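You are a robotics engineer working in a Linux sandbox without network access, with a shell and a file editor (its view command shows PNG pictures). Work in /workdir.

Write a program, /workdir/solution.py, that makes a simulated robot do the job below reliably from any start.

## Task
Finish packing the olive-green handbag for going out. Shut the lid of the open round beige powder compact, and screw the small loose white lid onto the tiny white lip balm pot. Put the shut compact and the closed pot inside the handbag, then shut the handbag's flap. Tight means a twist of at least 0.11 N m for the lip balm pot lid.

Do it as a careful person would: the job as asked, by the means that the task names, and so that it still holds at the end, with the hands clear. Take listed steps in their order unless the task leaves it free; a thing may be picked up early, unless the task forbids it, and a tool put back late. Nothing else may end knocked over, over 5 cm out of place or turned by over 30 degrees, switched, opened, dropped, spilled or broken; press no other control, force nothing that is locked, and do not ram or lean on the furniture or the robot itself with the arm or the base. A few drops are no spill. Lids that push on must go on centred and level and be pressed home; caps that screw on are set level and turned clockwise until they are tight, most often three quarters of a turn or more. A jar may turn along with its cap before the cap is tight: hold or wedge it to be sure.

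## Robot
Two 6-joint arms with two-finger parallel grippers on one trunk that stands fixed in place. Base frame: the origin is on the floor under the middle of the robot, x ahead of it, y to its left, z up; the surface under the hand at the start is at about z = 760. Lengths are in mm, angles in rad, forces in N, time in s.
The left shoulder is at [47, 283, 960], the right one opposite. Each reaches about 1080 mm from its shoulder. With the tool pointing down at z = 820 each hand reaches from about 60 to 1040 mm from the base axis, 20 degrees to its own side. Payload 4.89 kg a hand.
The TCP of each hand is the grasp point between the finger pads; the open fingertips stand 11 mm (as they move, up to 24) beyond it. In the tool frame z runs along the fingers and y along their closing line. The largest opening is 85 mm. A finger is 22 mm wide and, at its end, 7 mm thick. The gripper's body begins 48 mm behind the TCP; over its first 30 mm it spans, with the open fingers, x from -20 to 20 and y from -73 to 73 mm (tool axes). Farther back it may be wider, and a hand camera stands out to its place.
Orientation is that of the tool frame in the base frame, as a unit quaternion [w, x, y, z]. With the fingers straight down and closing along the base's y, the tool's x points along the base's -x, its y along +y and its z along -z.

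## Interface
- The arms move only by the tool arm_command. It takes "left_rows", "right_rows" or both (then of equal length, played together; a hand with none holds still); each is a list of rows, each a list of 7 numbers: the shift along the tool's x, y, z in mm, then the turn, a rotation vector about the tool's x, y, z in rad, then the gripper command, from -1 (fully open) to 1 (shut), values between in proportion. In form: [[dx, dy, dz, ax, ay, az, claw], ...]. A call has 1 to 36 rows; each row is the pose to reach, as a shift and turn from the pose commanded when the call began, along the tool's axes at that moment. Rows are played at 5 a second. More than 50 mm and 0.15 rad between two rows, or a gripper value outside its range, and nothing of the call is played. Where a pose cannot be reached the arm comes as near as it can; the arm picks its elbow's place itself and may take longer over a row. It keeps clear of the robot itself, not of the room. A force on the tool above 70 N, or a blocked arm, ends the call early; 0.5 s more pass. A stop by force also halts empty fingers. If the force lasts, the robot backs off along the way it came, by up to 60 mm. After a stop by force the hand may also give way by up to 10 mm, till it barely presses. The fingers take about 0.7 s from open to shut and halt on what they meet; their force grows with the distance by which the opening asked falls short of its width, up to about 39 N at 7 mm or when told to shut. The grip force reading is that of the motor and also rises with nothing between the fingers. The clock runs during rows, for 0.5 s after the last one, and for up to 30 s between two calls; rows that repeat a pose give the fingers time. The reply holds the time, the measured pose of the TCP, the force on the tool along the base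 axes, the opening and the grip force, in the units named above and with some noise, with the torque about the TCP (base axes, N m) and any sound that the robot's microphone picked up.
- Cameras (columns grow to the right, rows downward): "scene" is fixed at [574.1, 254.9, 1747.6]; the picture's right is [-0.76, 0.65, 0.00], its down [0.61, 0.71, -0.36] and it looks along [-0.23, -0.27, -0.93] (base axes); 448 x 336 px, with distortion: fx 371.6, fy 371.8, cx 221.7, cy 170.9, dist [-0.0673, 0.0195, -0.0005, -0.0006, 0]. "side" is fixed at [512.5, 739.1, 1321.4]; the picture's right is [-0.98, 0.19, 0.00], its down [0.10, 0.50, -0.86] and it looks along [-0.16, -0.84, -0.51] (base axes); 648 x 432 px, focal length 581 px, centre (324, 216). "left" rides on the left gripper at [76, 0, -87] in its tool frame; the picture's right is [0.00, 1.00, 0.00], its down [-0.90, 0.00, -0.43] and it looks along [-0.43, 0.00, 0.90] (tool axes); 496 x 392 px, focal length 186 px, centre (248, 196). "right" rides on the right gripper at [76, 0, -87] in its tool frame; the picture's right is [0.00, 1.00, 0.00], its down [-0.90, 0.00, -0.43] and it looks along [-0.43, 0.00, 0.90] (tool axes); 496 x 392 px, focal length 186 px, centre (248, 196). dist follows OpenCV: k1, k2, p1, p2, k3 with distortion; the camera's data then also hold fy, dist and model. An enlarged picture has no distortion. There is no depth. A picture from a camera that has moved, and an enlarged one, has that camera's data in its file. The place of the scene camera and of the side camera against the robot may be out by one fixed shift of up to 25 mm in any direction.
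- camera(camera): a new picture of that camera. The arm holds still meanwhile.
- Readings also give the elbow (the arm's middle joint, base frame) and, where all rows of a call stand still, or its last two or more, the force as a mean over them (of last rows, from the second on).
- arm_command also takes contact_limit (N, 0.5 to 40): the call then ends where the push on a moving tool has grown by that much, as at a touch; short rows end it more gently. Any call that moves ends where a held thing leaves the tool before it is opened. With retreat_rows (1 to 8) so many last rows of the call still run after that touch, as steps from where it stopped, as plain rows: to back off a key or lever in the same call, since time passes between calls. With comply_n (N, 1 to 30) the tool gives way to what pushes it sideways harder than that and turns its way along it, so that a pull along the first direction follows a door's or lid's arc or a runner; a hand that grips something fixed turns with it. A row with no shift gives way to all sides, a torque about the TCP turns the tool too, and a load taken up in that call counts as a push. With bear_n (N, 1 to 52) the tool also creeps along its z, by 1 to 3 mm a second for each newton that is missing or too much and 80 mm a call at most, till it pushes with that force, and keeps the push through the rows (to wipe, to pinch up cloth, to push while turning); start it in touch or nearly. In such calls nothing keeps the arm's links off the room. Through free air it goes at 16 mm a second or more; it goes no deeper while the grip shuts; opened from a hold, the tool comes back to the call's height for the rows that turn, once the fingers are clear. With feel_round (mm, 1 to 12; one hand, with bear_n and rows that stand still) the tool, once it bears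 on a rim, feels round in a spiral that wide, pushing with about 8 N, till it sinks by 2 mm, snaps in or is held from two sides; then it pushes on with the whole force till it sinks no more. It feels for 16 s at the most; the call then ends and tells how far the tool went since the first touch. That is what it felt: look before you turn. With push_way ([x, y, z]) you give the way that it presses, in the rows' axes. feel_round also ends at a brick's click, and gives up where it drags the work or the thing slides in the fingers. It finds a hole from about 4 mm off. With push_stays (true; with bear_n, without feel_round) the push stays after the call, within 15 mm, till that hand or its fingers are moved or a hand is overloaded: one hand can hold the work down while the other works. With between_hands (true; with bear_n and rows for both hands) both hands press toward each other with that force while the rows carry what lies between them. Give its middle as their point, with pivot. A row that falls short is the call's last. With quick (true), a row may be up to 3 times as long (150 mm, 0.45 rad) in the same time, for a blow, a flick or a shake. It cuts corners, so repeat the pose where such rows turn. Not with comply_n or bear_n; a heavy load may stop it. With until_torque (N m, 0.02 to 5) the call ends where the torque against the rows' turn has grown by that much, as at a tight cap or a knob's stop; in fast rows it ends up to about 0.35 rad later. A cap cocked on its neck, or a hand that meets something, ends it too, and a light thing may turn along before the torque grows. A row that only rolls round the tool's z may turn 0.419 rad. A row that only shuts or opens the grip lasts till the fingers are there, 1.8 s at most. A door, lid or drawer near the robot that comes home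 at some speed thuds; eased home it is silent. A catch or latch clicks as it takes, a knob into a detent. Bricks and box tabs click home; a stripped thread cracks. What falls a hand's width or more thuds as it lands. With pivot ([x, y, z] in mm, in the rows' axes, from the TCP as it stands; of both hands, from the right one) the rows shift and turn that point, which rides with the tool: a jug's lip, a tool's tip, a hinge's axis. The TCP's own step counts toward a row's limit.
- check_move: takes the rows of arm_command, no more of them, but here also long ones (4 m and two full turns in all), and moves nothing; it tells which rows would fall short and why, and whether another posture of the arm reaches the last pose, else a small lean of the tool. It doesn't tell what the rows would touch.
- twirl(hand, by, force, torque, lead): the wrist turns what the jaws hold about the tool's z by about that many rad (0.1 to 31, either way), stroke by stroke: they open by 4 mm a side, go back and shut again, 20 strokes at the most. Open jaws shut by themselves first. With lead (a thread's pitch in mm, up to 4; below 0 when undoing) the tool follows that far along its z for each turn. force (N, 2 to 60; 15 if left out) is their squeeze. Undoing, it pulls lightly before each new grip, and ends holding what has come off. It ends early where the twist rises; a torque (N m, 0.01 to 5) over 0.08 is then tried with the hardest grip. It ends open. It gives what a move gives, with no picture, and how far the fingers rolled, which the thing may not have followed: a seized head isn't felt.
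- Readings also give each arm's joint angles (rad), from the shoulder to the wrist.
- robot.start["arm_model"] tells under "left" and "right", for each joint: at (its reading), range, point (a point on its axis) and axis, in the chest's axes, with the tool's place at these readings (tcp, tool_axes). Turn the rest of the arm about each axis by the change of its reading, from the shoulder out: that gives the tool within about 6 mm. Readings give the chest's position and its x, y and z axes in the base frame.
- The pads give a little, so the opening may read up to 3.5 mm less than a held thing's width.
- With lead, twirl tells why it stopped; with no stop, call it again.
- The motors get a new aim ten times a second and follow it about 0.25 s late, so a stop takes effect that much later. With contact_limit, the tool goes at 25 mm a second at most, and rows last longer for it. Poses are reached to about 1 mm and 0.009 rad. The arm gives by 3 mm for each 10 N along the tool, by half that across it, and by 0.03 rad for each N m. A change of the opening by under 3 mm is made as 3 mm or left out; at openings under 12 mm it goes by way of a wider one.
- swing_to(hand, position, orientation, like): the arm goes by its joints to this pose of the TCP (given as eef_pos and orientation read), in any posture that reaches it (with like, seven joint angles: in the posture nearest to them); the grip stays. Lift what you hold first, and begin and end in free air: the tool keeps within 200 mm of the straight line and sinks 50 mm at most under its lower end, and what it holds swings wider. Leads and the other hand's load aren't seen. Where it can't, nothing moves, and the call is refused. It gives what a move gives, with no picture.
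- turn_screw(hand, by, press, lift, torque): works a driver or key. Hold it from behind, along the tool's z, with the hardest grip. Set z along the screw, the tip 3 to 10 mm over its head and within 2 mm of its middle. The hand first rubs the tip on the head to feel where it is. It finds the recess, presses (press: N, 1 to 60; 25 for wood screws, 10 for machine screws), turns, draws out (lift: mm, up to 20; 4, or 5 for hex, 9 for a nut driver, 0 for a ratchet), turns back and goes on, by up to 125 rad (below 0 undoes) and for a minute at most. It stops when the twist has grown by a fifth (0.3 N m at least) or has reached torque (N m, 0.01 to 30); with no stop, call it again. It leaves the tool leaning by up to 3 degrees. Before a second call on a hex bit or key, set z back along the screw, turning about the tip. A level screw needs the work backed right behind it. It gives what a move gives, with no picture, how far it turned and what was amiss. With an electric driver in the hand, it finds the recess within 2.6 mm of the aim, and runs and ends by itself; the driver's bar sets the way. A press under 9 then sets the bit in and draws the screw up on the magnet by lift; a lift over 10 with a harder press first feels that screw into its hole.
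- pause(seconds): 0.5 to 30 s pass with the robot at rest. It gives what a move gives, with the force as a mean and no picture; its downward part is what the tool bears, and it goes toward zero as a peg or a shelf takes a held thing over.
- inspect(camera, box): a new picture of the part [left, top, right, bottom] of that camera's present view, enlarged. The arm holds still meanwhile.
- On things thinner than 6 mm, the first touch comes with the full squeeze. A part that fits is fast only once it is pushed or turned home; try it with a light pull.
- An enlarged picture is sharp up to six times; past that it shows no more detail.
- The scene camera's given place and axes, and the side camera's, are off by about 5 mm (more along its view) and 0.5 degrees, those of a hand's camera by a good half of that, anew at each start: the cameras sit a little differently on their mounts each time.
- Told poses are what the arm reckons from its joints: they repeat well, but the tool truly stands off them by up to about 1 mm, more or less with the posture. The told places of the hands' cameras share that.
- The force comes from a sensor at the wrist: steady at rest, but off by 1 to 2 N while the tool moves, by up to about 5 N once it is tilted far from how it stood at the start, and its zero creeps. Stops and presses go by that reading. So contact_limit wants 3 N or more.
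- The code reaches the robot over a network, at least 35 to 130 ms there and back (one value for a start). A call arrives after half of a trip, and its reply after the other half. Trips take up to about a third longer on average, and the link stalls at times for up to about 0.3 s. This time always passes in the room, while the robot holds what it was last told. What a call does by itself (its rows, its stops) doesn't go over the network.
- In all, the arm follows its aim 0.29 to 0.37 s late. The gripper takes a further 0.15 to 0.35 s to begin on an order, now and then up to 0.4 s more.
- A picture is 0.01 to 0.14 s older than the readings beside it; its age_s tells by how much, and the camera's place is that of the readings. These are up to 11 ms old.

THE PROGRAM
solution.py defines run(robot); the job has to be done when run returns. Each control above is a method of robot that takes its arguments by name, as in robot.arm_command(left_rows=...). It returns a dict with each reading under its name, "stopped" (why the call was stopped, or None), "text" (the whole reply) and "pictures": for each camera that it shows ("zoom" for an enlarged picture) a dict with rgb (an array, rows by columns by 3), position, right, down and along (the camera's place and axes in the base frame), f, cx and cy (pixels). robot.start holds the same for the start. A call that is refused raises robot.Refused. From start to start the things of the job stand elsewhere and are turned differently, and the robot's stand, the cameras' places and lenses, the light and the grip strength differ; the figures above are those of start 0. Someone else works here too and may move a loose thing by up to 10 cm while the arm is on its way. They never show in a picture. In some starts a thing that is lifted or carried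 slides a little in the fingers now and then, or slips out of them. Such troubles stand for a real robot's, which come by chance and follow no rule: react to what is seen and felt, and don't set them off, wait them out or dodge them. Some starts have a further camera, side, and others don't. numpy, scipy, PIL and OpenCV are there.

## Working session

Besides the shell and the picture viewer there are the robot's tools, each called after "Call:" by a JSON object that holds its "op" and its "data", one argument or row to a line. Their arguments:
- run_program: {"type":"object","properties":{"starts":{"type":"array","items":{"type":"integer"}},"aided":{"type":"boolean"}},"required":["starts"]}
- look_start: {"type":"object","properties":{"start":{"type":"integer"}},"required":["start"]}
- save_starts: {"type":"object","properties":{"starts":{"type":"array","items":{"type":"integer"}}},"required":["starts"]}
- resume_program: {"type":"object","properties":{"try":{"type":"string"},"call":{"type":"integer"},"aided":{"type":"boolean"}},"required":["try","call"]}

Start 0 reads:
clock: 0.0
left_eef_pos: [505.5, 242.1, 1215.6]
left_orientation: [0.0, 0.0, 1.0, 0.0]
left_contact_force: [0.0, 0.0, 0.0]
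left_moment: [0.0, 0.0, 0.0]
left_opening: 85.2
left_finger_force: 0.1
left_joint angles: [0.096, -0.058, 0.0, 1.44, 1.382, 1.571, 0.096]
left_elbow: [35.0, 415.0, 1384.1]
right_eef_pos: [443.4, -169.8, 1239.3]
right_orientation: [0.0, 0.001, 1.0, -0.001]
right_contact_force: [0.0, 0.0, 0.0]
right_moment: [0.0, 0.0, 0.0]
right_opening: 85.2
right_finger_force: 0.1
right_joint angles: [0.283, -0.098, 0.0, 1.415, 1.318, 1.573, 0.284]
right_elbow: [17.9, -425.1, 1383.2]
chest position: [-0.0, -0.1, 959.8]
chest axes: [[1.0, 0.0, 0.0], [0.0, 1.0, 0.0], [0.0, 0.0, 1.0]]
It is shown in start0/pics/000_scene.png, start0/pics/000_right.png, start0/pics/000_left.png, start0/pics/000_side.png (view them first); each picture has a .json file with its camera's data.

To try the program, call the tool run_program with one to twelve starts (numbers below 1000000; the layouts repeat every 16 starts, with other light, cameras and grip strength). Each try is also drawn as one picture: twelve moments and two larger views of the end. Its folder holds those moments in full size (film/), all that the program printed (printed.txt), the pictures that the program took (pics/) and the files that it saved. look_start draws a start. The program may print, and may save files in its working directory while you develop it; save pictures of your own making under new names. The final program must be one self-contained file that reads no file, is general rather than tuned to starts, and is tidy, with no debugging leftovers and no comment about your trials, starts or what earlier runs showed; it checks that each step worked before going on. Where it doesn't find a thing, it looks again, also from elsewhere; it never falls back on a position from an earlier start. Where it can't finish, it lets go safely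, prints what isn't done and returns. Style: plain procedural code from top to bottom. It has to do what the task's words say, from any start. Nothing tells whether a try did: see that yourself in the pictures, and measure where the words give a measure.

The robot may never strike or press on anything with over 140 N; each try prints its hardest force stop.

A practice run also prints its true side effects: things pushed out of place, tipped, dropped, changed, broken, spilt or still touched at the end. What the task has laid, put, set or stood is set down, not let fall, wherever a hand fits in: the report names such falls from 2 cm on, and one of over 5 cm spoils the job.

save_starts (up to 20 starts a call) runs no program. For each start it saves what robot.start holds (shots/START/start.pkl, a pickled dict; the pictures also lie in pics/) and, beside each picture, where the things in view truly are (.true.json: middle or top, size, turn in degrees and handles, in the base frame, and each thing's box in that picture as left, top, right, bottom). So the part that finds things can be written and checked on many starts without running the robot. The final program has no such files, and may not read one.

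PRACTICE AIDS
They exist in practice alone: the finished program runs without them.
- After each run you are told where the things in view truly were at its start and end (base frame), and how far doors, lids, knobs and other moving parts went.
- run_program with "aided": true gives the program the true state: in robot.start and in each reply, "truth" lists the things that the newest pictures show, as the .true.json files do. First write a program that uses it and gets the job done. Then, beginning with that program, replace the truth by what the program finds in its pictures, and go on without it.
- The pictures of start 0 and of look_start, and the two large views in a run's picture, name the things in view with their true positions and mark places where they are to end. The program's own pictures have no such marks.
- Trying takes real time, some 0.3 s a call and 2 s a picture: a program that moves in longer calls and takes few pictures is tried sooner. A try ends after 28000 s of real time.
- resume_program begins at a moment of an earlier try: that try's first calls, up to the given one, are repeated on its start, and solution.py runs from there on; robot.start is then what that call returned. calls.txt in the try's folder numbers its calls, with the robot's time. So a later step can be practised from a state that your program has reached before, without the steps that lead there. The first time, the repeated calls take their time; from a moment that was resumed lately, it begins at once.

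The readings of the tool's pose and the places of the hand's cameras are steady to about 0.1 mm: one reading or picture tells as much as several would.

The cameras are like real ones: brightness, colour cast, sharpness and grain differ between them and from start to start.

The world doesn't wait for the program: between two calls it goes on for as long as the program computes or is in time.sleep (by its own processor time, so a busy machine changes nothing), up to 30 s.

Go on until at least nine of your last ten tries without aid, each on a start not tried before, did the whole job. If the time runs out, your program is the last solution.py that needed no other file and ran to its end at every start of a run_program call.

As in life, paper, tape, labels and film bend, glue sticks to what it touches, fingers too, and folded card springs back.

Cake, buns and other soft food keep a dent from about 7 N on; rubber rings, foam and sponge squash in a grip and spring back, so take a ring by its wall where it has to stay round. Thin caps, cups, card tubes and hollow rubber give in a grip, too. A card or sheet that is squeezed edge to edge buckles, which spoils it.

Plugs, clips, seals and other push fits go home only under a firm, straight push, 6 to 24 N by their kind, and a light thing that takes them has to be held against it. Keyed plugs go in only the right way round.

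```bash
cd /workdir && ls -laR . | head -50 && cat start0/pics/*.json; nproc; free -g; python3 --version
```

```text
.:
total 16
drwxr-xr-x  4 agent agent 4096 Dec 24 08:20 .
drwxr-xr-x 22 root  root  4096 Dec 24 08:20 ..
drwxr-xr-x  2 agent agent 4096 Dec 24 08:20 pics
drwxr-xr-x  3 agent agent 4096 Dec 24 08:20 start0

./pics:
total 8
drwxr-xr-x 2 agent agent 4096 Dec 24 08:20 .
drwxr-xr-x 4 agent agent 4096 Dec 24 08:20 ..

./start0:
total 12
drwxr-xr-x 3 agent agent 4096 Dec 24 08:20 .
drwxr-xr-x 4 agent agent 4096 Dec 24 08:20 ..
drwxr-xr-x 2 agent agent 4096 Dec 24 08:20 pics

./start0/pics:
total 1140
drwxr-xr-x 2 agent agent   4096 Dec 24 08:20 .
drwxr-xr-x 3 agent agent   4096 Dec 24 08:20 ..
-rw-r--r-- 1 agent agent    193 Jan  1  1970 000_left.json
-rw-r--r-- 1 agent agent 300099 Jan  1  1970 000_left.png
-rw-r--r-- 1 agent agent    196 Jan  1  1970 000_right.json
-rw-r--r-- 1 agent agent 276293 Jan  1  1970 000_right.png
-rw-r--r-- 1 agent agent    275 Jan  1  1970 000_scene.json
-rw-r--r-- 1 agent agent 245657 Jan  1  1970 000_scene.png
-rw-r--r-- 1 agent agent    194 Jan  1  1970 000_side.json
-rw-r--r-- 1 agent agent 313330 Jan  1  1970 000_side.png
{"position": [429.4, 242.1, 1302.1], "right": [-0.0002, 1.0, 0.0005], "down": [0.9034, -0.0001, 0.4288], "along": [0.4288, 0.0006, -0.9034], "f": 185.7, "cx": 248.0, "cy": 196.0, "age_s": 0.04}{"position": [367.6, -169.3, 1327.2], "right": [0.0012, 1.0, -0.0008], "down": [0.9027, -0.0007, 0.4303], "along": [0.4303, -0.0013, -0.9027], "f": 185.7, "cx": 248.0, "cy": 196.0, "age_s": 0.031}{"position": [574.1, 254.9, 1747.6], "right": [-0.7614, 0.6483, 0.0], "down": [0.6051, 0.7107, -0.3588], "along": [-0.2326, -0.2732, -0.9334], "f": 371.6, "cx": 221.7, "cy": 170.9, "fy": 371.8, "dist": [-0.0673, 0.0195, -0.0005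, -0.0006, 0], "model": "radial", "age_s": 0.07}{"position": [512.5, 739.1, 1321.4], "right": [-0.9816, 0.1911, 0.0], "down": [0.098, 0.5037, -0.8583], "along": [-0.164, -0.8425, -0.5132], "f": 580.6, "cx": 324.0, "cy": 216.0, "age_s": 0.084}2
               total        used        free      shared  buff/cache   available
Mem:               3           0           3           0           0           3
Swap:              0           0           0
Python 3.13.15
```

View /workdir/start0/pics/000_scene.png

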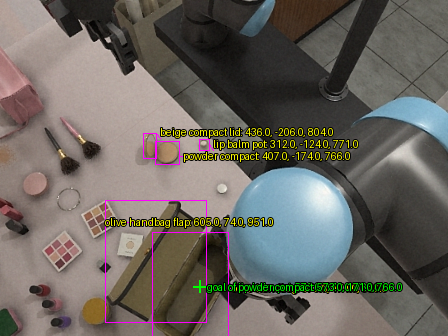

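View /workdir/start0/pics/000_right.png

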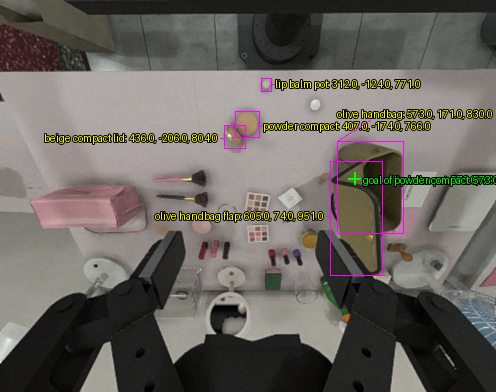

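View /workdir/start0/pics/000_left.png

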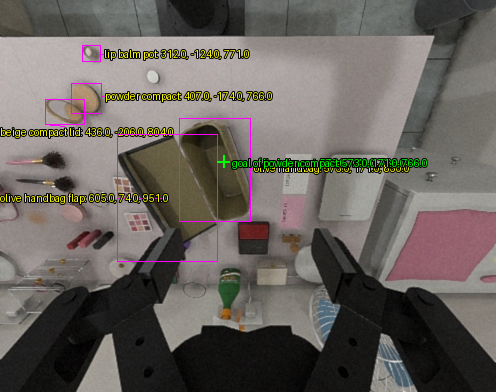

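View /workdir/start0/pics/000_side.png

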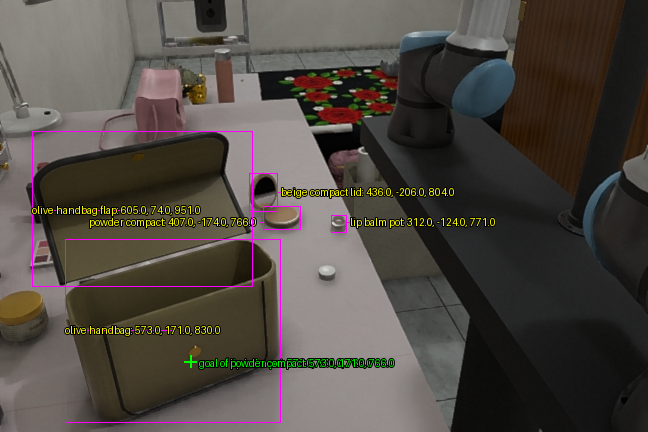

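Call:
{"op": "save_starts", "data": {
  "starts": [0,1,2,3,4,5,6,7,8,9,10,11,12,13,14,15]
}}

```text
shots/0: start.pkl, pics/000_scene.true.json, pics/000_right.true.json, pics/000_left.true.json, pics/000_side.true.json
shots/1: start.pkl, pics/000_scene.true.json, pics/000_right.true.json, pics/000_left.true.json, pics/000_side.true.json
shots/2: start.pkl, pics/000_scene.true.json, pics/000_right.true.json, pics/000_left.true.json, pics/000_side.true.json
shots/3: start.pkl, pics/000_scene.true.json, pics/000_right.true.json, pics/000_left.true.json, pics/000_side.true.json
shots/4: start.pkl, pics/000_scene.true.json, pics/000_right.true.json, pics/000_left.true.json, pics/000_side.true.json
shots/5: start.pkl, pics/000_scene.true.json, pics/000_right.true.json, pics/000_left.true.json, pics/000_side.true.json
shots/6: start.pkl, pics/000_scene.true.json, pics/000_right.true.json, pics/000_left.true.json, pics/000_side.true.json
shots/7: start.pkl, pics/000_scene.true.json, pics/000_right.true.json, pics/000_left.true.json, pics/000_side.true.json
shots/8: start.pkl, pics/000_scene.true.json, pics/000_right.true.json, pics/000_left.true.json, pics/000_side.true.json
shots/9: start.pkl, pics/000_scene.true.json, pics/000_right.true.json, pics/000_left.true.json, pics/000_side.true.json
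shots/10: start.pkl, pics/000_scene.true.json, pics/000_right.true.json, pics/000_left.true.json, pics/000_side.true.json
shots/11: start.pkl, pics/000_scene.true.json, pics/000_right.true.json, pics/000_left.true.json, pics/000_side.true.json
shots/12: start.pkl, pics/000_scene.true.json, pics/000_right.true.json, pics/000_left.true.json, pics/000_side.true.json
shots/13: start.pkl, pics/000_scene.true.json, pics/000_right.true.json, pics/000_left.true.json, pics/000_side.true.json
shots/14: start.pkl, pics/000_scene.true.json, pics/000_right.true.json, pics/000_left.true.json, pics/000_side.true.json
shots/15: start.pkl, pics/000_scene.true.json, pics/000_right.true.json, pics/000_left.true.json, pics/000_side.true.json
```

```bash
cd /workdir && ls shots/0 shots/0/pics; for f in shots/0/pics/*.true.json; do echo $f; cat $f; echo; done; python3 -c "
import pickle
d=pickle.load(open('shots/0/start.pkl','rb'))
for k,v in d.items():
    if k=='pictures':
        for c,p in v.items():
            print(c,{a:(b if a!='rgb' else b.shape) for a,b in p.items()})
    else: print(k,v)
"; pip list 2>/dev/null
```

```text
shots/0:
pics
start.pkl

shots/0/pics:
000_left.json
000_left.png
000_left.true.json
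000_right.json
000_right.png
000_right.true.json
000_scene.json
000_scene.png
000_scene.true.json
000_side.json
000_side.png
000_side.true.json
shots/0/pics/000_left.true.json
{"time_s": 0.0, "things": [{"name": "beige compact lid", "centre": [436.0, -206.0, 804.0], "handles": [[439.0, -209.0, 838.0]], "moves": "turns", "axis": [0.74, 0.67, 0.0], "pivot": [429.0, -199.0, 772.0], "now": 100.1, "shut_open": [0.0, 120.0], "box": [45, 99, 84, 124]}, {"name": "lip balm pot", "centre": [312.0, -124.0, 771.0], "size": [27.0, 27.0, 22.0], "yaw": 81.0, "tilt": 0, "foot_top_z": [760.0, 782.0], "box": [82, 45, 100, 61]}, {"name": "olive handbag", "top": [573.0, 171.0, 766.0], "size": [203.0, 79.0], "yaw": -162.0}, {"name": "powder compact", "centre": [407.0, -174.0, 766.0], "size": [68.0, 68.0, 12.0], "yaw": -138.0, "tilt": 0, "foot_top_z": [760.0, 772.0], "box": [71, 83, 101, 113]}, {"name": "olive handbag flap", "centre": [605.0, 74.0, 951.0], "handles": [[605.0, 73.0, 1024.0]], "moves": "turns", "axis": [0.95, 0.31, 0.0], "pivot": [588.0, 125.0, 903.0], "now": 150.0, "shut_open": [0.0, 150.0], "box": [117, 134, 217, 261]}, {"name": "olive handbag", "centre": [573.0, 171.0, 830.0], "size": [235.0, 95.0, 140.0], "yaw": -162.0, "tilt": 0, "foot_top_z": [760.0, 900.0], "box": [179, 118, 250, 221]}]}
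shots/0/pics/000_right.true.json
{"time_s": 0.0, "things": [{"name": "beige compact lid", "centre": [436.0, -206.0, 804.0], "handles": [[439.0, -209.0, 838.0]], "moves": "turns", "axis": [0.74, 0.67, 0.0], "pivot": [429.0, -199.0, 772.0], "now": 100.1, "shut_open": [0.0, 120.0], "box": [224, 125, 245, 148]}, {"name": "lip balm pot", "centre": [312.0, -124.0, 771.0], "size": [27.0, 27.0, 22.0], "yaw": 81.0, "tilt": 0, "foot_top_z": [760.0, 782.0], "box": [261, 78, 271, 91]}, {"name": "olive handbag", "top": [573.0, 171.0, 766.0], "size": [203.0, 79.0], "yaw": -162.0}, {"name": "powder compact", "centre": [407.0, -174.0, 766.0], "size": [68.0, 68.0, 12.0], "yaw": -138.0, "tilt": 0, "foot_top_z": [760.0, 772.0], "box": [235, 111, 259, 137]}, {"name": "olive handbag flap", "centre": [605.0, 74.0, 951.0], "handles": [[605.0, 73.0, 1024.0]], "moves": "turns", "axis": [0.95, 0.31, 0.0], "pivot": [588.0, 125.0, 903.0], "now": 150.0, "shut_open": [0.0, 150.0], "box": [330, 161, 382, 275]}, {"name": "olive handbag", "centre": [573.0, 171.0, 830.0], "size": [235.0, 95.0, 140.0], "yaw": -162.0, "tilt": 0, "foot_top_z": [760.0, 900.0], "box": [337, 141, 403, 233]}]}
shots/0/pics/000_scene.true.json
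{"time_s": 0.0, "things": [{"name": "beige compact lid", "centre": [436.0, -206.0, 804.0], "handles": [[439.0, -209.0, 838.0]], "moves": "turns", "axis": [0.74, 0.67, 0.0], "pivot": [429.0, -199.0, 772.0], "now": 100.1, "shut_open": [0.0, 120.0], "box": [143, 133, 156, 158]}, {"name": "lip balm pot", "centre": [312.0, -124.0, 771.0], "size": [27.0, 27.0, 22.0], "yaw": 81.0, "tilt": 0, "foot_top_z": [760.0, 782.0], "box": [199, 139, 209, 150]}, {"name": "olive handbag", "top": [573.0, 171.0, 766.0], "size": [203.0, 79.0], "yaw": -162.0}, {"name": "powder compact", "centre": [407.0, -174.0, 766.0], "size": [68.0, 68.0, 12.0], "yaw": -138.0, "tilt": 0, "foot_top_z": [760.0, 772.0], "box": [155, 141, 179, 164]}, {"name": "olive handbag flap", "centre": [605.0, 74.0, 951.0], "handles": [[605.0, 73.0, 1024.0]], "moves": "turns", "axis": [0.95, 0.31, 0.0], "pivot": [588.0, 125.0, 903.0], "now": 150.0, "shut_open": [0.0, 150.0], "box": [105, 200, 206, 322]}, {"name": "olive handbag", "centre": [573.0, 171.0, 830.0], "size": [235.0, 95.0, 140.0], "yaw": -162.0, "tilt": 0, "foot_top_z": [760.0, 900.0], "box": [152, 232, 228, 342]}]}
shots/0/pics/000_side.true.json
{"time_s": 0.0, "things": [{"name": "beige compact lid", "centre": [436.0, -206.0, 804.0], "handles": [[439.0, -209.0, 838.0]], "moves": "turns", "axis": [0.74, 0.67, 0.0], "pivot": [429.0, -199.0, 772.0], "now": 100.1, "shut_open": [0.0, 120.0], "box": [249, 173, 277, 211]}, {"name": "lip balm pot", "centre": [312.0, -124.0, 771.0], "size": [27.0, 27.0, 22.0], "yaw": 81.0, "tilt": 0, "foot_top_z": [760.0, 782.0], "box": [331, 215, 346, 232]}, {"name": "olive handbag", "top": [573.0, 171.0, 766.0], "size": [203.0, 79.0], "yaw": -162.0}, {"name": "powder compact", "centre": [407.0, -174.0, 766.0], "size": [68.0, 68.0, 12.0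], "yaw": -138.0, "tilt": 0, "foot_top_z": [760.0, 772.0], "box": [263, 206, 300, 229]}, {"name": "olive handbag flap", "centre": [605.0, 74.0, 951.0], "handles": [[605.0, 73.0, 1024.0]], "moves": "turns", "axis": [0.95, 0.31, 0.0], "pivot": [588.0, 125.0, 903.0], "now": 150.0, "shut_open": [0.0, 150.0], "box": [32, 131, 252, 286]}, {"name": "olive handbag", "centre": [573.0, 171.0, 830.0], "size": [235.0, 95.0, 140.0], "yaw": -162.0, "tilt": 0, "foot_top_z": [760.0, 900.0], "box": [65, 239, 280, 422]}]}
stopped None
text clock: 0.0
left_eef_pos: [505.5, 242.1, 1215.6]
left_orientation: [0.0, 0.0, 1.0, 0.0]
left_contact_force: [0.0, 0.0, 0.0]
left_moment: [0.0, 0.0, 0.0]
left_opening: 85.2
left_finger_force: 0.1
left_joint angles: [0.096, -0.058, 0.0, 1.44, 1.382, 1.571, 0.096]
left_elbow: [35.0, 415.0, 1384.1]
right_eef_pos: [443.4, -169.8, 1239.3]
right_orientation: [0.0, 0.001, 1.0, -0.001]
right_contact_force: [0.0, 0.0, 0.0]
right_moment: [0.0, 0.0, 0.0]
right_opening: 85.2
right_finger_force: 0.1
right_joint angles: [0.283, -0.098, 0.0, 1.415, 1.318, 1.573, 0.284]
right_elbow: [17.9, -425.1, 1383.2]
chest position: [-0.0, -0.1, 959.8]
chest axes: [[1.0, 0.0, 0.0], [0.0, 1.0, 0.0], [0.0, 0.0, 1.0]]
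clock 0.0
left_eef_pos [505.5, 242.1, 1215.6]
left_orientation [0.0, 0.0, 1.0, 0.0]
left_contact_force [0.0, 0.0, 0.0]
left_moment [0.0, 0.0, 0.0]
left_opening 85.2
left_finger_force 0.1
left_joint angles [0.096, -0.058, 0.0, 1.44, 1.382, 1.571, 0.096]
left_elbow [35.0, 415.0, 1384.1]
right_eef_pos [443.4, -169.8, 1239.3]
right_orientation [0.0, 0.001, 1.0, -0.001]
right_contact_force [0.0, 0.0, 0.0]
right_moment [0.0, 0.0, 0.0]
right_opening 85.2
right_finger_force 0.1
right_joint angles [0.283, -0.098, 0.0, 1.415, 1.318, 1.573, 0.284]
right_elbow [17.9, -425.1, 1383.2]
chest position [-0.0, -0.1, 959.8]
chest axes [[1.0, 0.0, 0.0], [0.0, 1.0, 0.0], [0.0, 0.0, 1.0]]
scene {'position': array([ 574.1,  254.9, 1747.6]), 'right': array([-0.7614,  0.6483,  0.    ]), 'down': array([ 0.6051,  0.7107, -0.3588]), 'along': array([-0.2326, -0.2732, -0.9334]), 'f': 371.6, 'cx': 221.7, 'cy': 170.9, 'fy': 371.8, 'dist': array([-0.0673,  0.0195, -0.0005, -0.0006,  0.    ]), 'model': 'radial', 'age_s': 0.07, 'rgb': (336, 448, 3)}
right {'position': array([ 367.6, -169.3, 1327.2]), 'right': array([ 1.2e-03,  1.0e+00, -8.0e-04]), 'down': array([ 9.027e-01, -7.000e-04,  4.303e-01]), 'along': array([ 0.4303, -0.0013, -0.9027]), 'f': 185.7, 'cx': 248.0, 'cy': 196.0, 'age_s': 0.031, 'rgb': (392, 496, 3)}
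left {'position': array([ 429.4,  242.1, 1302.1]), 'right': array([-2.e-04,  1.e+00,  5.e-04]), 'down': array([ 9.034e-01, -1.000e-04,  4.288e-01]), 'along': array([ 4.288e-01,  6.000e-04, -9.034e-01]), 'f': 185.7, 'cx': 248.0, 'cy': 196.0, 'age_s': 0.04, 'rgb': (392, 496, 3)}
side {'position': array([ 512.5,  739.1, 1321.4]), 'right': array([-0.9816,  0.1911,  0.    ]), 'down': array([ 0.098 ,  0.5037, -0.8583]), 'along': array([-0.164 , -0.8425, -0.5132]), 'f': 580.6, 'cx': 324.0, 'cy': 216.0, 'age_s': 0.084, 'rgb': (432, 648, 3)}
arm_model {'left': {'at': [0.09634, -0.05742, 0.0, 1.43972, 1.3816, 1.5701, 0.09634], 'range': [[-2.96706, 2.96706], [-1.65806, 1.95477], [0.0, 0.0], [0.03491, 2.86234], [-1.15192, 4.76475], [-2.96706, 2.96706], [-3.05433, 3.05433]], 'point': [[60.0, 420.0, 0.0], [46.7, 282.6, 0.0], [46.7, 282.6, 0.0], [35.1, 415.4, 424.3], [418.4, 378.3, 497.7], [406.1, 251.9, 497.7], [505.6, 242.2, 397.7]], 'axis': [[0.0, 0.0, -1.0], [0.0962, 0.9954, 0.0], [0.0, 0.0, 0.0], [0.0962, 0.9954, 0.0], [-0.0962, -0.9954, 0.0], [0.9954, -0.0962, -0.0007], [0.0008, 0.0006, 1.0]], 'slides': [False, False, False, False, False, False, False], 'tcp': [505.5, 242.1, 255.6], 'tool_axes': [[-1.0, 0.0, 0.0008], [0.0, 1.0, -0.0006], [-0.0008, -0.0006, -1.0]]}, 'right': {'at': [0.28239, -0.09791, 0.0, 1.41476, 1.31703, 1.57272, 0.28379], 'range': [[-2.96706, 2.96706], [-1.65806, 1.95477], [0.0, 0.0], [0.03491, 2.86234], [-1.15192, 4.76475], [-2.96706, 2.96706], [-3.05433, 3.05433]], 'point': [[60.0, -420.0, 0.0], [21.6, -287.5, 0.0], [21.6, -287.5, 0.0], [18.2, -424.9, 423.0], [382.6, -319.1, 521.4], [347.2, -197.2, 521.4], [443.3, -169.5, 421.4]], 'axis': [[0.0, 0.0, 1.0], [-0.2786, 0.9604, 0.0], [0.0, 0.0, 0.0], [-0.2786, 0.9604, 0.0], [0.2786, -0.9604, 0.0], [-0.9604, -0.2786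, -0.0001], [0.0006, -0.0018, -1.0]], 'slides': [False, False, False, False, False, False, False], 'tcp': [443.4, -169.7, 279.4], 'tool_axes': [[-1.0, 0.0015, -0.0006], [0.0015, 1.0, -0.0018], [0.0006, -0.0018, -1.0]]}}
```

```bash
cd /workdir && mkdir -p dev && cat > dev/summ.py <<'E'
import json,glob,pickle,sys
for s in sorted([int(x.split('/')[1]) for x in glob.glob('shots/*')]):
    if len(sys.argv)>1 and str(s) not in sys.argv[1:]: continue
    T={}
    for f in glob.glob(f'shots/{s}/pics/*.true.json'):
        for t in json.load(open(f))['things']:
            k=t['name']+('_top' if 'top' in t else '')
            T[k]={a:b for a,b in t.items() if a not in('name','box','moves','tilt')}
    d=pickle.load(open(f'shots/{s}/start.pkl','rb'))
    print('==',s,list(d['pictures']),d['left_eef_pos'],d['right_eef_pos'],d['chest position'], [ (c,p['rgb'].shape[:2],p['f']) for c,p in d['pictures'].items()])
    for k in sorted(T): print('  ',k,T[k])
E
python3 dev/summ.py; python3 -c "
import numpy,scipy,cv2,PIL;print(numpy.__version__,scipy.__version__,cv2.__version__)
import matplotlib"
```

```text
== 0 ['scene', 'right', 'left', 'side'] [505.5, 242.1, 1215.6] [443.4, -169.8, 1239.3] [-0.0, -0.1, 959.8] [('scene', (336, 448), 371.6), ('right', (392, 496), 185.7), ('left', (392, 496), 185.7), ('side', (432, 648), 580.6)]
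   beige compact lid {'centre': [436.0, -206.0, 804.0], 'handles': [[439.0, -209.0, 838.0]], 'axis': [0.74, 0.67, 0.0], 'pivot': [429.0, -199.0, 772.0], 'now': 100.1, 'shut_open': [0.0, 120.0]}
   lip balm pot {'centre': [312.0, -124.0, 771.0], 'size': [27.0, 27.0, 22.0], 'yaw': 81.0, 'foot_top_z': [760.0, 782.0]}
   olive handbag {'centre': [573.0, 171.0, 830.0], 'size': [235.0, 95.0, 140.0], 'yaw': -162.0, 'foot_top_z': [760.0, 900.0]}
   olive handbag flap {'centre': [605.0, 74.0, 951.0], 'handles': [[605.0, 73.0, 1024.0]], 'axis': [0.95, 0.31, 0.0], 'pivot': [588.0, 125.0, 903.0], 'now': 150.0, 'shut_open': [0.0, 150.0]}
   olive handbag_top {'top': [573.0, 171.0, 766.0], 'size': [203.0, 79.0], 'yaw': -162.0}
   powder compact {'centre': [407.0, -174.0, 766.0], 'size': [68.0, 68.0, 12.0], 'yaw': -138.0, 'foot_top_z': [760.0, 772.0]}
== 1 ['scene', 'right', 'left', 'side'] [384.6, 48.7, 1222.5] [425.9, -364.6, 1239.2] [-0.1, 0.1, 960.1] [('scene', (336, 448), 359.6), ('right', (392, 496), 185.7), ('left', (392, 496), 185.7), ('side', (432, 648), 477.8)]
   beige compact lid {'centre': [404.0, -445.0, 804.0], 'handles': [[404.0, -448.0, 838.0]], 'axis': [1.0, 0.03, 0.0], 'pivot': [404.0, -434.0, 772.0], 'now': 100.1, 'shut_open': [0.0, 120.0]}
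   lip balm pot {'centre': [350.0, -224.0, 771.0], 'size': [27.0, 27.0, 22.0], 'yaw': -94.0, 'foot_top_z': [760.0, 782.0]}
   olive handbag {'centre': [490.0, 107.0, 830.0], 'size': [235.0, 95.0, 140.0], 'yaw': 145.0, 'foot_top_z': [760.0, 900.0]}
   olive handbag flap {'centre': [432.0, 23.0, 951.0], 'handles': [[432.0, 23.0, 1024.0]], 'axis': [0.82, -0.57, 0.0], 'pivot': [462.0, 67.0, 903.0], 'now': 150.0, 'shut_open': [0.0, 150.0]}
   olive handbag_top {'top': [490.0, 107.0, 766.0], 'size': [203.0, 79.0], 'yaw': 145.0}
   powder compact {'centre': [403.0, -401.0, 766.0], 'size': [68.0, 68.0, 12.0], 'yaw': -178.0, 'foot_top_z': [760.0, 772.0]}
== 2 ['scene', 'right', 'left', 'side'] [519.8, 209.8, 1169.3] [508.5, -236.5, 1185.9] [-0.1, 0.2, 960.1] [('scene', (336, 448), 422.6), ('right', (392, 496), 185.7), ('left', (392, 496), 185.7), ('side', (432, 648), 593.5)]
   beige compact lid {'centre': [443.0, -60.0, 804.0], 'handles': [[445.0, -58.0, 838.0]], 'axis': [-0.73, 0.69, 0.0], 'pivot': [436.0, -68.0, 772.0], 'now': 100.1, 'shut_open': [0.0, 120.0]}
   lip balm pot {'centre': [457.0, -308.0, 771.0], 'size': [27.0, 27.0, 22.0], 'yaw': 14.0, 'foot_top_z': [760.0, 782.0]}
   makeup brush {'centre': [570.0, -390.0, 776.0], 'size': [173.0, 31.0, 31.0], 'yaw': 94.0, 'foot_top_z': [760.0, 791.0]}
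   olive handbag {'centre': [556.0, 161.0, 830.0], 'size': [235.0, 95.0, 140.0], 'yaw': 126.0, 'foot_top_z': [760.0, 900.0]}
   olive handbag flap {'centre': [473.0, 101.0, 951.0], 'handles': [[473.0, 101.0, 1024.0]], 'axis': [0.59, -0.81, 0.0], 'pivot': [517.0, 133.0, 903.0], 'now': 150.0, 'shut_open': [0.0, 150.0]}
   olive handbag_top {'top': [556.0, 161.0, 766.0], 'size': [203.0, 79.0], 'yaw': 126.0}
   powder compact {'centre': [413.0, -92.0, 766.0], 'size': [68.0, 68.0, 12.0], 'yaw': -43.0, 'foot_top_z': [760.0, 772.0]}
== 3 ['scene', 'right', 'left', 'side'] [416.6, 226.8, 1257.2] [539.2, -153.2, 1161.3] [0.0, -0.1, 960.2] [('scene', (336, 448), 422.6), ('right', (392, 496), 185.7), ('left', (392, 496), 185.7), ('side', (432, 648), 536.9)]
   beige compact lid {'centre': [558.0, -12.0, 804.0], 'handles': [[555.0, -14.0, 838.0]], 'axis': [0.51, -0.86, 0.0], 'pivot': [568.0, -7.0, 772.0], 'now': 100.1, 'shut_open': [0.0, 120.0]}
   binder clip {'centre': [675.0, -83.0, 764.0], 'size': [22.0, 32.0, 8.0], 'yaw': -170.0, 'foot_top_z': [760.0, 768.0]}
   binder clip lever {'centre': [674.0, -81.0, 768.0], 'handles': [[677.0, -96.0, 774.0]], 'axis': [0.98, 0.17, 0.0], 'pivot': [675.0, -85.0, 767.0], 'now': -0.0, 'shut_open': [0.0, 41.0]}
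   hand cream pot lid {'centre': [745.0, 0.0, 796.0], 'size': [60.0, 60.0, 12.0], 'yaw': -90.0, 'foot_top_z': [790.0, 802.0]}
   highlighter box {'centre': [590.0, -80.0, 764.0], 'size': [58.0, 58.0, 9.0], 'yaw': -48.0, 'foot_top_z': [760.0, 769.0]}
   lip balm pot {'centre': [366.0, -104.0, 771.0], 'size': [27.0, 27.0, 22.0], 'yaw': -2.0, 'foot_top_z': [760.0, 782.0]}
   lipstick cap {'centre': [785.0, -301.0, 814.0], 'size': [20.0, 20.0, 40.0], 'yaw': -90.0, 'foot_top_z': [794.0, 834.0]}
   nude eyeshadow palette {'centre': [610.0, -190.0, 764.0], 'size': [78.0, 78.0, 8.0], 'yaw': -98.0, 'foot_top_z': [760.0, 768.0]}
   nude eyeshadow palette lid {'centre': [610.0, -190.0, 771.0], 'handles': [[569.0, -184.0, 771.0]], 'axis': [0.14, 0.99, 0.0], 'pivot': [649.0, -195.0, 769.0], 'now': -0.0, 'shut_open': [0.0, 120.0]}
   olive handbag {'centre': [441.0, 173.0, 830.0], 'size': [235.0, 95.0, 140.0], 'yaw': -97.0, 'foot_top_z': [760.0, 900.0]}
   olive handbag flap {'centre': [542.0, 160.0, 951.0], 'handles': [[543.0, 160.0, 1024.0]], 'axis': [0.13, 0.99, 0.0], 'pivot': [489.0, 167.0, 903.0], 'now': 150.0, 'shut_open': [0.0, 150.0]}
   olive handbag_top {'top': [441.0, 173.0, 766.0], 'size': [203.0, 79.0], 'yaw': -97.0}
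   powder compact {'centre': [596.0, 10.0, 766.0], 'size': [68.0, 68.0, 12.0], 'yaw': 120.0, 'foot_top_z': [760.0, 772.0]}
   rose eyeshadow palette {'centre': [735.0, -185.0, 764.0], 'size': [78.0, 78.0, 8.0], 'yaw': -86.0, 'foot_top_z': [760.0, 768.0]}
   rose eyeshadow palette lid {'centre': [735.0, -185.0, 771.0], 'handles': [[694.0, -188.0, 771.0]], 'axis': [-0.07, 1.0, 0.0], 'pivot': [774.0, -182.0, 769.0], 'now': -0.0, 'shut_open': [0.0, 120.0]}
   thin bangle {'centre': [645.0, -295.0, 762.0], 'size': [67.0, 66.0, 5.0], 'yaw': 120.0, 'foot_top_z': [759.0, 764.0]}
== 4 ['scene', 'right', 'left', 'side'] [370.9, 115.0, 1245.0] [468.8, -307.0, 1258.3] [-0.1, 0.1, 960.0] [('scene', (336, 448), 422.6), ('right', (392, 496), 185.7), ('left', (392, 496), 185.7), ('side', (432, 648), 534.2)]
   beige compact lid {'centre': [479.0, -153.0, 804.0], 'handles': [[479.0, -149.0, 838.0]], 'axis': [-0.96, 0.26, 0.0], 'pivot': [476.0, -163.0, 772.0], 'now': 100.1, 'shut_open': [0.0, 120.0]}
   lip balm pot {'centre': [428.0, -88.0, 771.0], 'size': [27.0, 27.0, 22.0], 'yaw': -3.0, 'foot_top_z': [760.0, 782.0]}
   olive handbag flap {'centre': [490.0, 161.0, 951.0], 'handles': [[490.0, 161.0, 1024.0]], 'axis': [-0.63, -0.77, 0.0], 'pivot': [531.0, 127.0, 903.0], 'now': 150.0, 'shut_open': [0.0, 150.0]}
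   olive handbag_top {'top': [569.0, 96.0, 766.0], 'size': [203.0, 79.0], 'yaw': 51.0}
   powder compact {'centre': [467.0, -195.0, 766.0], 'size': [68.0, 68.0, 12.0], 'yaw': -15.0, 'foot_top_z': [760.0, 772.0]}
== 5 ['scene', 'right', 'left', 'side'] [426.5, 208.1, 1255.8] [441.4, -174.4, 1236.4] [0.0, -0.1, 959.9] [('scene', (336, 448), 315.3), ('right', (392, 496), 185.7), ('left', (392, 496), 185.7), ('side', (432, 648), 456.9)]
   beige compact lid {'centre': [528.0, -153.0, 804.0], 'handles': [[531.0, -151.0, 838.0]], 'axis': [-0.46, 0.89, 0.0], 'pivot': [518.0, -158.0, 772.0], 'now': 100.1, 'shut_open': [0.0, 120.0]}
   lip balm pot {'centre': [324.0, -108.0, 771.0], 'size': [27.0, 27.0, 22.0], 'yaw': -91.0, 'foot_top_z': [760.0, 782.0]}
   olive handbag flap {'centre': [637.0, 121.0, 950.0], 'handles': [[638.0, 120.0, 1024.0]], 'axis': [0.9, 0.43, 0.0], 'pivot': [614.0, 170.0, 903.0], 'now': 150.0, 'shut_open': [0.0, 150.0]}
   olive handbag_top {'top': [593.0, 214.0, 766.0], 'size': [203.0, 79.0], 'yaw': -155.0}
   powder compact {'centre': [489.0, -173.0, 766.0], 'size': [68.0, 68.0, 12.0], 'yaw': -63.0, 'foot_top_z': [760.0, 772.0]}
== 6 ['scene', 'right', 'left', 'side'] [381.6, 68.4, 1236.8] [503.6, -248.1, 1189.7] [0.1, 0.1, 960.1] [('scene', (336, 448), 356.4), ('right', (392, 496), 185.7), ('left', (392, 496), 185.7), ('side', (432, 648), 593.5)]
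   beige compact lid {'centre': [284.0, -269.0, 804.0], 'handles': [[281.0, -272.0, 838.0]], 'axis': [0.8, -0.61, 0.0], 'pivot': [290.0, -260.0, 772.0], 'now': 100.1, 'shut_open': [0.0, 120.0]}
   lip balm pot {'centre': [528.0, -270.0, 771.0], 'size': [27.0, 27.0, 22.0], 'yaw': -161.0, 'foot_top_z': [760.0, 782.0]}
   makeup brush {'centre': [520.0, -440.0, 776.0], 'size': [173.0, 31.0, 31.0], 'yaw': 94.0, 'foot_top_z': [760.0, 791.0]}
   nude eyeshadow palette {'centre': [610.0, -190.0, 764.0], 'size': [78.0, 78.0, 8.0], 'yaw': -98.0, 'foot_top_z': [760.0, 768.0]}
   nude eyeshadow palette lid {'centre': [610.0, -190.0, 771.0], 'handles': [[569.0, -184.0, 771.0]], 'axis': [0.14, 0.99, 0.0], 'pivot': [649.0, -195.0, 769.0], 'now': -0.0, 'shut_open': [0.0, 120.0]}
   olive handbag flap {'centre': [463.0, 171.0, 951.0], 'handles': [[462.0, 172.0, 1024.0]], 'axis': [-0.15, -0.99, 0.0], 'pivot': [516.0, 163.0, 903.0], 'now': 150.0, 'shut_open': [0.0, 150.0]}
   olive handbag_top {'top': [564.0, 156.0, 766.0], 'size': [203.0, 79.0], 'yaw': 81.0}
   powder compact {'centre': [310.0, -234.0, 766.0], 'size': [68.0, 68.0, 12.0], 'yaw': 143.0, 'foot_top_z': [760.0, 772.0]}
== 7 ['scene', 'right', 'left', 'side'] [530.4, 339.8, 1167.7] [386.6, -33.2, 1182.3] [0.0, 0.0, 960.0] [('scene', (336, 448), 335.8), ('right', (392, 496), 185.7), ('left', (392, 496), 185.7), ('side', (432, 648), 545.8)]
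   beige compact lid {'centre': [504.0, -79.0, 804.0], 'handles': [[502.0, -82.0, 838.0]], 'axis': [0.88, -0.48, 0.0], 'pivot': [509.0, -70.0, 772.0], 'now': 100.1, 'shut_open': [0.0, 120.0]}
   index card {'centre': [615.0, 390.0, 760.0], 'size': [127.0, 76.0, 0.0], 'yaw': -180.0, 'foot_top_z': [760.0, 760.0]}
   kitchen scale tare button {'centre': [574.0, 505.0, 779.0], 'handles': [[574.0, 505.0, 781.0]], 'axis': [0.0, 0.0, -1.0], 'now': -0.0, 'shut_open': [0.0, 2.0]}
   lip balm pot {'centre': [295.0, -69.0, 771.0], 'size': [27.0, 27.0, 22.0], 'yaw': 98.0, 'foot_top_z': [760.0, 782.0]}
   lip balm pot lid {'centre': [360.0, 10.0, 765.0], 'size': [27.0, 27.0, 11.0], 'yaw': 90.0, 'foot_top_z': [760.0, 771.0]}
   olive handbag {'centre': [372.0, 334.0, 830.0], 'size': [235.0, 95.0, 140.0], 'yaw': 32.0, 'foot_top_z': [760.0, 900.0]}
   olive handbag flap {'centre': [318.0, 421.0, 951.0], 'handles': [[318.0, 421.0, 1024.0]], 'axis': [-0.85, -0.53, 0.0], 'pivot': [346.0, 375.0, 903.0], 'now': 150.0, 'shut_open': [0.0, 150.0]}
   olive handbag_top {'top': [372.0, 334.0, 766.0], 'size': [203.0, 79.0], 'yaw': 32.0}
   powder compact {'centre': [525.0, -41.0, 766.0], 'size': [68.0, 68.0, 12.0], 'yaw': 151.0, 'foot_top_z': [760.0, 772.0]}
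== 8 ['scene', 'right', 'left', 'side'] [527.6, 188.6, 1191.3] [448.8, -153.8, 1217.5] [0.0, -0.2, 959.8] [('scene', (336, 448), 422.6), ('right', (392, 496), 185.7), ('left', (392, 496), 185.7), ('side', (432, 648), 567.4)]
   beige compact lid {'centre': [578.0, -121.0, 804.0], 'handles': [[577.0, -124.0, 838.0]], 'axis': [0.98, -0.2, 0.0], 'pivot': [580.0, -110.0, 772.0], 'now': 100.1, 'shut_open': [0.0, 120.0]}
   lip balm pot {'centre': [644.0, -204.0, 771.0], 'size': [27.0, 27.0, 22.0], 'yaw': -82.0, 'foot_top_z': [760.0, 782.0]}
   olive handbag {'centre': [437.0, 118.0, 830.0], 'size': [235.0, 95.0, 140.0], 'yaw': -79.0, 'foot_top_z': [760.0, 900.0]}
   olive handbag flap {'centre': [537.0, 138.0, 951.0], 'handles': [[538.0, 138.0, 1024.0]], 'axis': [-0.19, 0.98, 0.0], 'pivot': [485.0, 127.0, 903.0], 'now': 150.0, 'shut_open': [0.0, 150.0]}
   olive handbag_top {'top': [437.0, 118.0, 766.0], 'size': [203.0, 79.0], 'yaw': -79.0}
   powder compact {'centre': [587.0, -78.0, 766.0], 'size': [68.0, 68.0, 12.0], 'yaw': 168.0, 'foot_top_z': [760.0, 772.0]}
== 9 ['scene', 'right', 'left', 'side'] [464.9, 92.8, 1159.8] [551.6, -307.7, 1185.7] [0.0, -0.0, 960.0] [('scene', (336, 448), 337.0), ('right', (392, 496), 185.7), ('left', (392, 496), 185.7), ('side', (432, 648), 593.5)]
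   beige compact lid {'centre': [519.0, -161.0, 804.0], 'handles': [[520.0, -157.0, 838.0]], 'axis': [-0.94, 0.34, 0.0], 'pivot': [515.0, -171.0, 772.0], 'now': 100.1, 'shut_open': [0.0, 120.0]}
   lip balm pot {'centre': [378.0, -286.0, 771.0], 'size': [27.0, 27.0, 22.0], 'yaw': 177.0, 'foot_top_z': [760.0, 782.0]}
   lip balm pot lid {'centre': [360.0, -40.0, 765.0], 'size': [27.0, 27.0, 11.0], 'yaw': 90.0, 'foot_top_z': [760.0, 771.0]}
   makeup brush {'centre': [635.0, -440.0, 776.0], 'size': [173.0, 31.0, 31.0], 'yaw': 87.0, 'foot_top_z': [760.0, 791.0]}
   nude eyeshadow palette lid {'centre': [660.0, -190.0, 771.0], 'handles': [[619.0, -184.0, 771.0]], 'axis': [0.14, 0.99, 0.0], 'pivot': [699.0, -195.0, 769.0], 'now': -0.0, 'shut_open': [0.0, 120.0]}
   olive handbag {'centre': [600.0, 92.0, 830.0], 'size': [235.0, 95.0, 140.0], 'yaw': -46.0, 'foot_top_z': [760.0, 900.0]}
   olive handbag flap {'centre': [674.0, 163.0, 951.0], 'handles': [[674.0, 163.0, 1024.0]], 'axis': [-0.69, 0.72, 0.0], 'pivot': [635.0, 126.0, 903.0], 'now': 150.0, 'shut_open': [0.0, 150.0]}
   olive handbag_top {'top': [600.0, 92.0, 766.0], 'size': [203.0, 79.0], 'yaw': -46.0}
   powder compact {'centre': [504.0, -202.0, 766.0], 'size': [68.0, 68.0, 12.0], 'yaw': -20.0, 'foot_top_z': [760.0, 772.0]}
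   thin bangle {'centre': [695.0, -295.0, 762.0], 'size': [67.0, 66.0, 5.0], 'yaw': 120.0, 'foot_top_z': [759.0, 764.0]}
== 10 ['scene', 'right', 'left', 'side'] [382.0, 66.4, 1211.7] [570.6, -544.7, 1179.0] [-0.1, 0.2, 959.9] [('scene', (336, 448), 422.6), ('right', (392, 496), 185.7), ('left', (392, 496), 185.7), ('side', (432, 648), 593.5)]
   beige compact lid {'centre': [357.0, -254.0, 804.0], 'handles': [[357.0, -251.0, 838.0]], 'axis': [-0.99, -0.12, 0.0], 'pivot': [358.0, -265.0, 772.0], 'now': 100.1, 'shut_open': [0.0, 120.0]}
   lip balm pot {'centre': [423.0, -124.0, 771.0], 'size': [27.0, 27.0, 22.0], 'yaw': 71.0, 'foot_top_z': [760.0, 782.0]}
   lipstick cap {'centre': [777.0, -393.0, 814.0], 'size': [20.0, 20.0, 40.0], 'yaw': -90.0, 'foot_top_z': [794.0, 834.0]}
   makeup brush {'centre': [520.0, -490.0, 776.0], 'size': [173.0, 31.0, 31.0], 'yaw': 94.0, 'foot_top_z': [760.0, 791.0]}
   olive handbag {'centre': [405.0, 50.0, 830.0], 'size': [235.0, 95.0, 140.0], 'yaw': 33.0, 'foot_top_z': [760.0, 900.0]}
   olive handbag flap {'centre': [349.0, 136.0, 951.0], 'handles': [[349.0, 136.0, 1024.0]], 'axis': [-0.84, -0.55, 0.0], 'pivot': [378.0, 91.0, 903.0], 'now': 150.0, 'shut_open': [0.0, 150.0]}
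   olive handbag_top {'top': [405.0, 50.0, 766.0], 'size': [203.0, 79.0], 'yaw': 33.0}
   pink compact lid {'centre': [690.0, -435.0, 777.0], 'handles': [[657.0, -432.0, 775.0]], 'axis': [0.09, 1.0, 0.0], 'pivot': [722.0, -438.0, 772.0], 'now': -0.0, 'shut_open': [0.0, 120.0]}
   powder compact {'centre': [690.0, -435.0, 766.0], 'size': [66.0, 66.0, 12.0], 'yaw': -95.0, 'foot_top_z': [760.0, 772.0]}
   soft handbag {'centre': [581.0, -750.0, 823.0], 'corners': [[533.0, -643.0, 802.0], [538.0, -861.0, 871.0], [633.0, -860.0, 761.0], [633.0, -640.0, 761.0]], 'top_z': 886.0}
== 11 ['scene', 'right', 'left', 'side'] [532.1, 314.9, 1194.2] [462.3, -107.7, 1189.3] [-0.1, 0.0, 959.7] [('scene', (336, 448), 348.1), ('right', (392, 496), 185.7), ('left', (392, 496), 185.7), ('side', (432, 648), 572.7)]
   beige compact lid {'centre': [325.0, -12.0, 804.0], 'handles': [[324.0, -15.0, 838.0]], 'axis': [0.95, -0.3, 0.0], 'pivot': [328.0, -1.0, 772.0], 'now': 100.1, 'shut_open': [0.0, 120.0]}
   desk fan vanes {'centre': [879.0, 480.0, 1025.0], 'axis': [0.99, -0.14, 0.0], 'pivot': [905.0, 476.0, 1025.0], 'now': -0.0, 'shut_open': [0.0, 180.0]}
   highlighter box {'centre': [590.0, -80.0, 764.0], 'size': [58.0, 58.0, 9.0], 'yaw': -48.0, 'foot_top_z': [760.0, 769.0]}
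   index card {'centre': [565.0, 340.0, 760.0], 'size': [127.0, 76.0, 0.0], 'yaw': -180.0, 'foot_top_z': [760.0, 760.0]}
   kitchen scale tare button {'centre': [524.0, 455.0, 779.0], 'handles': [[524.0, 455.0, 781.0]], 'axis': [0.0, 0.0, -1.0], 'now': -0.0, 'shut_open': [0.0, 2.0]}
   lip balm pot {'centre': [313.0, -242.0, 771.0], 'size': [27.0, 27.0, 22.0], 'yaw': 12.0, 'foot_top_z': [760.0, 782.0]}
   olive handbag {'centre': [526.0, 161.0, 830.0], 'size': [235.0, 95.0, 140.0], 'yaw': 81.0, 'foot_top_z': [760.0, 900.0]}
   olive handbag flap {'centre': [425.0, 177.0, 951.0], 'handles': [[425.0, 177.0, 1024.0]], 'axis': [-0.16, -0.99, 0.0], 'pivot': [478.0, 169.0, 903.0], 'now': 150.0, 'shut_open': [0.0, 150.0]}
   olive handbag_top {'top': [526.0, 161.0, 766.0], 'size': [203.0, 79.0], 'yaw': 81.0}
   powder compact {'centre': [338.0, 30.0, 766.0], 'size': [68.0, 68.0, 12.0], 'yaw': 162.0, 'foot_top_z': [760.0, 772.0]}
== 12 ['scene', 'right', 'left', 'side'] [511.1, 230.1, 1171.3] [489.5, -272.0, 1162.6] [-0.2, -0.1, 959.9] [('scene', (336, 448), 282.5), ('right', (392, 496), 185.7), ('left', (392, 496), 185.7), ('side', (432, 648), 538.2)]
   beige compact lid {'centre': [302.0, -179.0, 804.0], 'handles': [[299.0, -176.0, 838.0]], 'axis': [-0.78, -0.63, 0.0], 'pivot': [308.0, -187.0, 772.0], 'now': 100.1, 'shut_open': [0.0, 120.0]}
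   index card {'centre': [615.0, 340.0, 760.0], 'size': [127.0, 76.0, 0.0], 'yaw': 180.0, 'foot_top_z': [760.0, 760.0]}
   lip balm pot {'centre': [362.0, 85.0, 771.0], 'size': [27.0, 27.0, 22.0], 'yaw': -149.0, 'foot_top_z': [760.0, 782.0]}
   makeup brush {'centre': [635.0, -440.0, 776.0], 'size': [173.0, 31.0, 31.0], 'yaw': 87.0, 'foot_top_z': [760.0, 791.0]}
   nude eyeshadow palette {'centre': [660.0, -190.0, 764.0], 'size': [78.0, 78.0, 8.0], 'yaw': -98.0, 'foot_top_z': [760.0, 768.0]}
   nude eyeshadow palette lid {'centre': [660.0, -190.0, 771.0], 'handles': [[619.0, -184.0, 771.0]], 'axis': [0.14, 0.99, 0.0], 'pivot': [699.0, -195.0, 769.0], 'now': -0.0, 'shut_open': [0.0, 120.0]}
   olive handbag {'centre': [648.0, 182.0, 830.0], 'size': [235.0, 95.0, 140.0], 'yaw': 97.0, 'foot_top_z': [760.0, 901.0]}
   olive handbag flap {'centre': [546.0, 169.0, 950.0], 'handles': [[545.0, 169.0, 1024.0]], 'axis': [0.13, -0.99, 0.0], 'pivot': [599.0, 176.0, 903.0], 'now': 150.0, 'shut_open': [0.0, 150.0]}
   olive handbag_top {'top': [648.0, 182.0, 766.0], 'size': [203.0, 79.0], 'yaw': 97.0}
   powder compact {'centre': [329.0, -213.0, 766.0], 'size': [68.0, 68.0, 12.0], 'yaw': 39.0, 'foot_top_z': [760.0, 772.0]}
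== 13 ['scene', 'right', 'left', 'side'] [372.8, 107.3, 1250.2] [471.3, -302.6, 1257.1] [0.1, -0.1, 960.1] [('scene', (336, 448), 342.1), ('right', (392, 496), 185.7), ('left', (392, 496), 185.7), ('side', (432, 648), 467.3)]
   beige compact lid {'centre': [529.0, -331.0, 804.0], 'handles': [[531.0, -334.0, 838.0]], 'axis': [0.76, 0.65, 0.0], 'pivot': [522.0, -323.0, 772.0], 'now': 100.1, 'shut_open': [0.0, 120.0]}
   lip balm pot {'centre': [455.0, -76.0, 771.0], 'size': [27.0, 27.0, 22.0], 'yaw': 177.0, 'foot_top_z': [760.0, 782.0]}
   olive handbag flap {'centre': [675.0, 65.0, 951.0], 'handles': [[675.0, 64.0, 1024.0]], 'axis': [1.0, 0.06, 0.0], 'pivot': [672.0, 119.0, 903.0], 'now': 150.0, 'shut_open': [0.0, 150.0]}
   olive handbag_top {'top': [669.0, 167.0, 766.0], 'size': [203.0, 79.0], 'yaw': -176.0}
   powder compact {'centre': [500.0, -298.0, 766.0], 'size': [68.0, 68.0, 12.0], 'yaw': -139.0, 'foot_top_z': [760.0, 772.0]}
== 14 ['scene', 'right', 'left', 'side'] [522.5, 203.0, 1185.2] [443.6, -168.4, 1235.5] [0.1, 0.0, 959.9] [('scene', (336, 448), 404.9), ('right', (392, 496), 185.7), ('left', (392, 496), 185.7), ('side', (432, 648), 593.5)]
   beige compact lid {'centre': [494.0, 37.0, 804.0], 'handles': [[493.0, 40.0, 838.0]], 'axis': [-0.98, -0.2, 0.0], 'pivot': [496.0, 26.0, 772.0], 'now': 100.1, 'shut_open': [0.0, 120.0]}
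   lip balm pot {'centre': [489.0, -256.0, 771.0], 'size': [27.0, 27.0, 22.0], 'yaw': 156.0, 'foot_top_z': [760.0, 782.0]}
   olive handbag {'centre': [568.0, 116.0, 830.0], 'size': [235.0, 95.0, 140.0], 'yaw': 176.0, 'foot_top_z': [760.0, 900.0]}
   olive handbag flap {'centre': [560.0, 14.0, 951.0], 'handles': [[560.0, 14.0, 1024.0]], 'axis': [1.0, -0.08, 0.0], 'pivot': [564.0, 68.0, 903.0], 'now': 150.0, 'shut_open': [0.0, 150.0]}
   olive handbag_top {'top': [568.0, 116.0, 766.0], 'size': [203.0, 79.0], 'yaw': 176.0}
   powder compact {'centre': [503.0, -6.0, 766.0], 'size': [68.0, 68.0, 12.0], 'yaw': 12.0, 'foot_top_z': [760.0, 772.0]}
== 15 ['scene', 'right', 'left', 'side'] [512.7, 227.0, 1176.0] [518.0, -317.3, 1222.3] [0.0, 0.1, 959.8] [('scene', (336, 448), 389.7), ('right', (392, 496), 185.7), ('left', (392, 496), 185.7), ('side', (432, 648), 514.2)]
   beige compact lid {'centre': [459.0, -130.0, 804.0], 'handles': [[456.0, -133.0, 838.0]], 'axis': [0.63, -0.78, 0.0], 'pivot': [467.0, -124.0, 772.0], 'now': 100.1, 'shut_open': [0.0, 120.0]}
   desk fan vanes {'centre': [878.0, 430.0, 1025.0], 'axis': [0.99, -0.14, 0.0], 'pivot': [905.0, 427.0, 1025.0], 'now': -0.0, 'shut_open': [0.0, 180.0]}
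   index card {'centre': [565.0, 290.0, 760.0], 'size': [127.0, 76.0, 0.0], 'yaw': -180.0, 'foot_top_z': [760.0, 760.0]}
   kitchen scale tare button {'centre': [524.0, 405.0, 779.0], 'handles': [[524.0, 405.0, 781.0]], 'axis': [0.0, 0.0, -1.0], 'now': -0.0, 'shut_open': [0.0, 2.0]}
   lip balm pot {'centre': [371.0, -93.0, 771.0], 'size': [27.0, 27.0, 22.0], 'yaw': 21.0, 'foot_top_z': [760.0, 782.0]}
   olive handbag {'centre': [360.0, 59.0, 830.0], 'size': [235.0, 95.0, 140.0], 'yaw': 175.0, 'foot_top_z': [760.0, 900.0]}
   olive handbag flap {'centre': [352.0, -43.0, 951.0], 'handles': [[352.0, -43.0, 1024.0]], 'axis': [1.0, -0.08, 0.0], 'pivot': [356.0, 11.0, 903.0], 'now': 150.0, 'shut_open': [0.0, 150.0]}
   olive handbag_top {'top': [360.0, 59.0, 766.0], 'size': [203.0, 79.0], 'yaw': 175.0}
   powder compact {'centre': [493.0, -103.0, 766.0], 'size': [68.0, 68.0, 12.0], 'yaw': 129.0, 'foot_top_z': [760.0, 772.0]}
2.3.5 1.16.1 4.12.0Traceback (most recent call last):
  File "<string>", line 3, in <module>
    import matplotlib
ModuleNotFoundError: No module named 'matplotlib'
```

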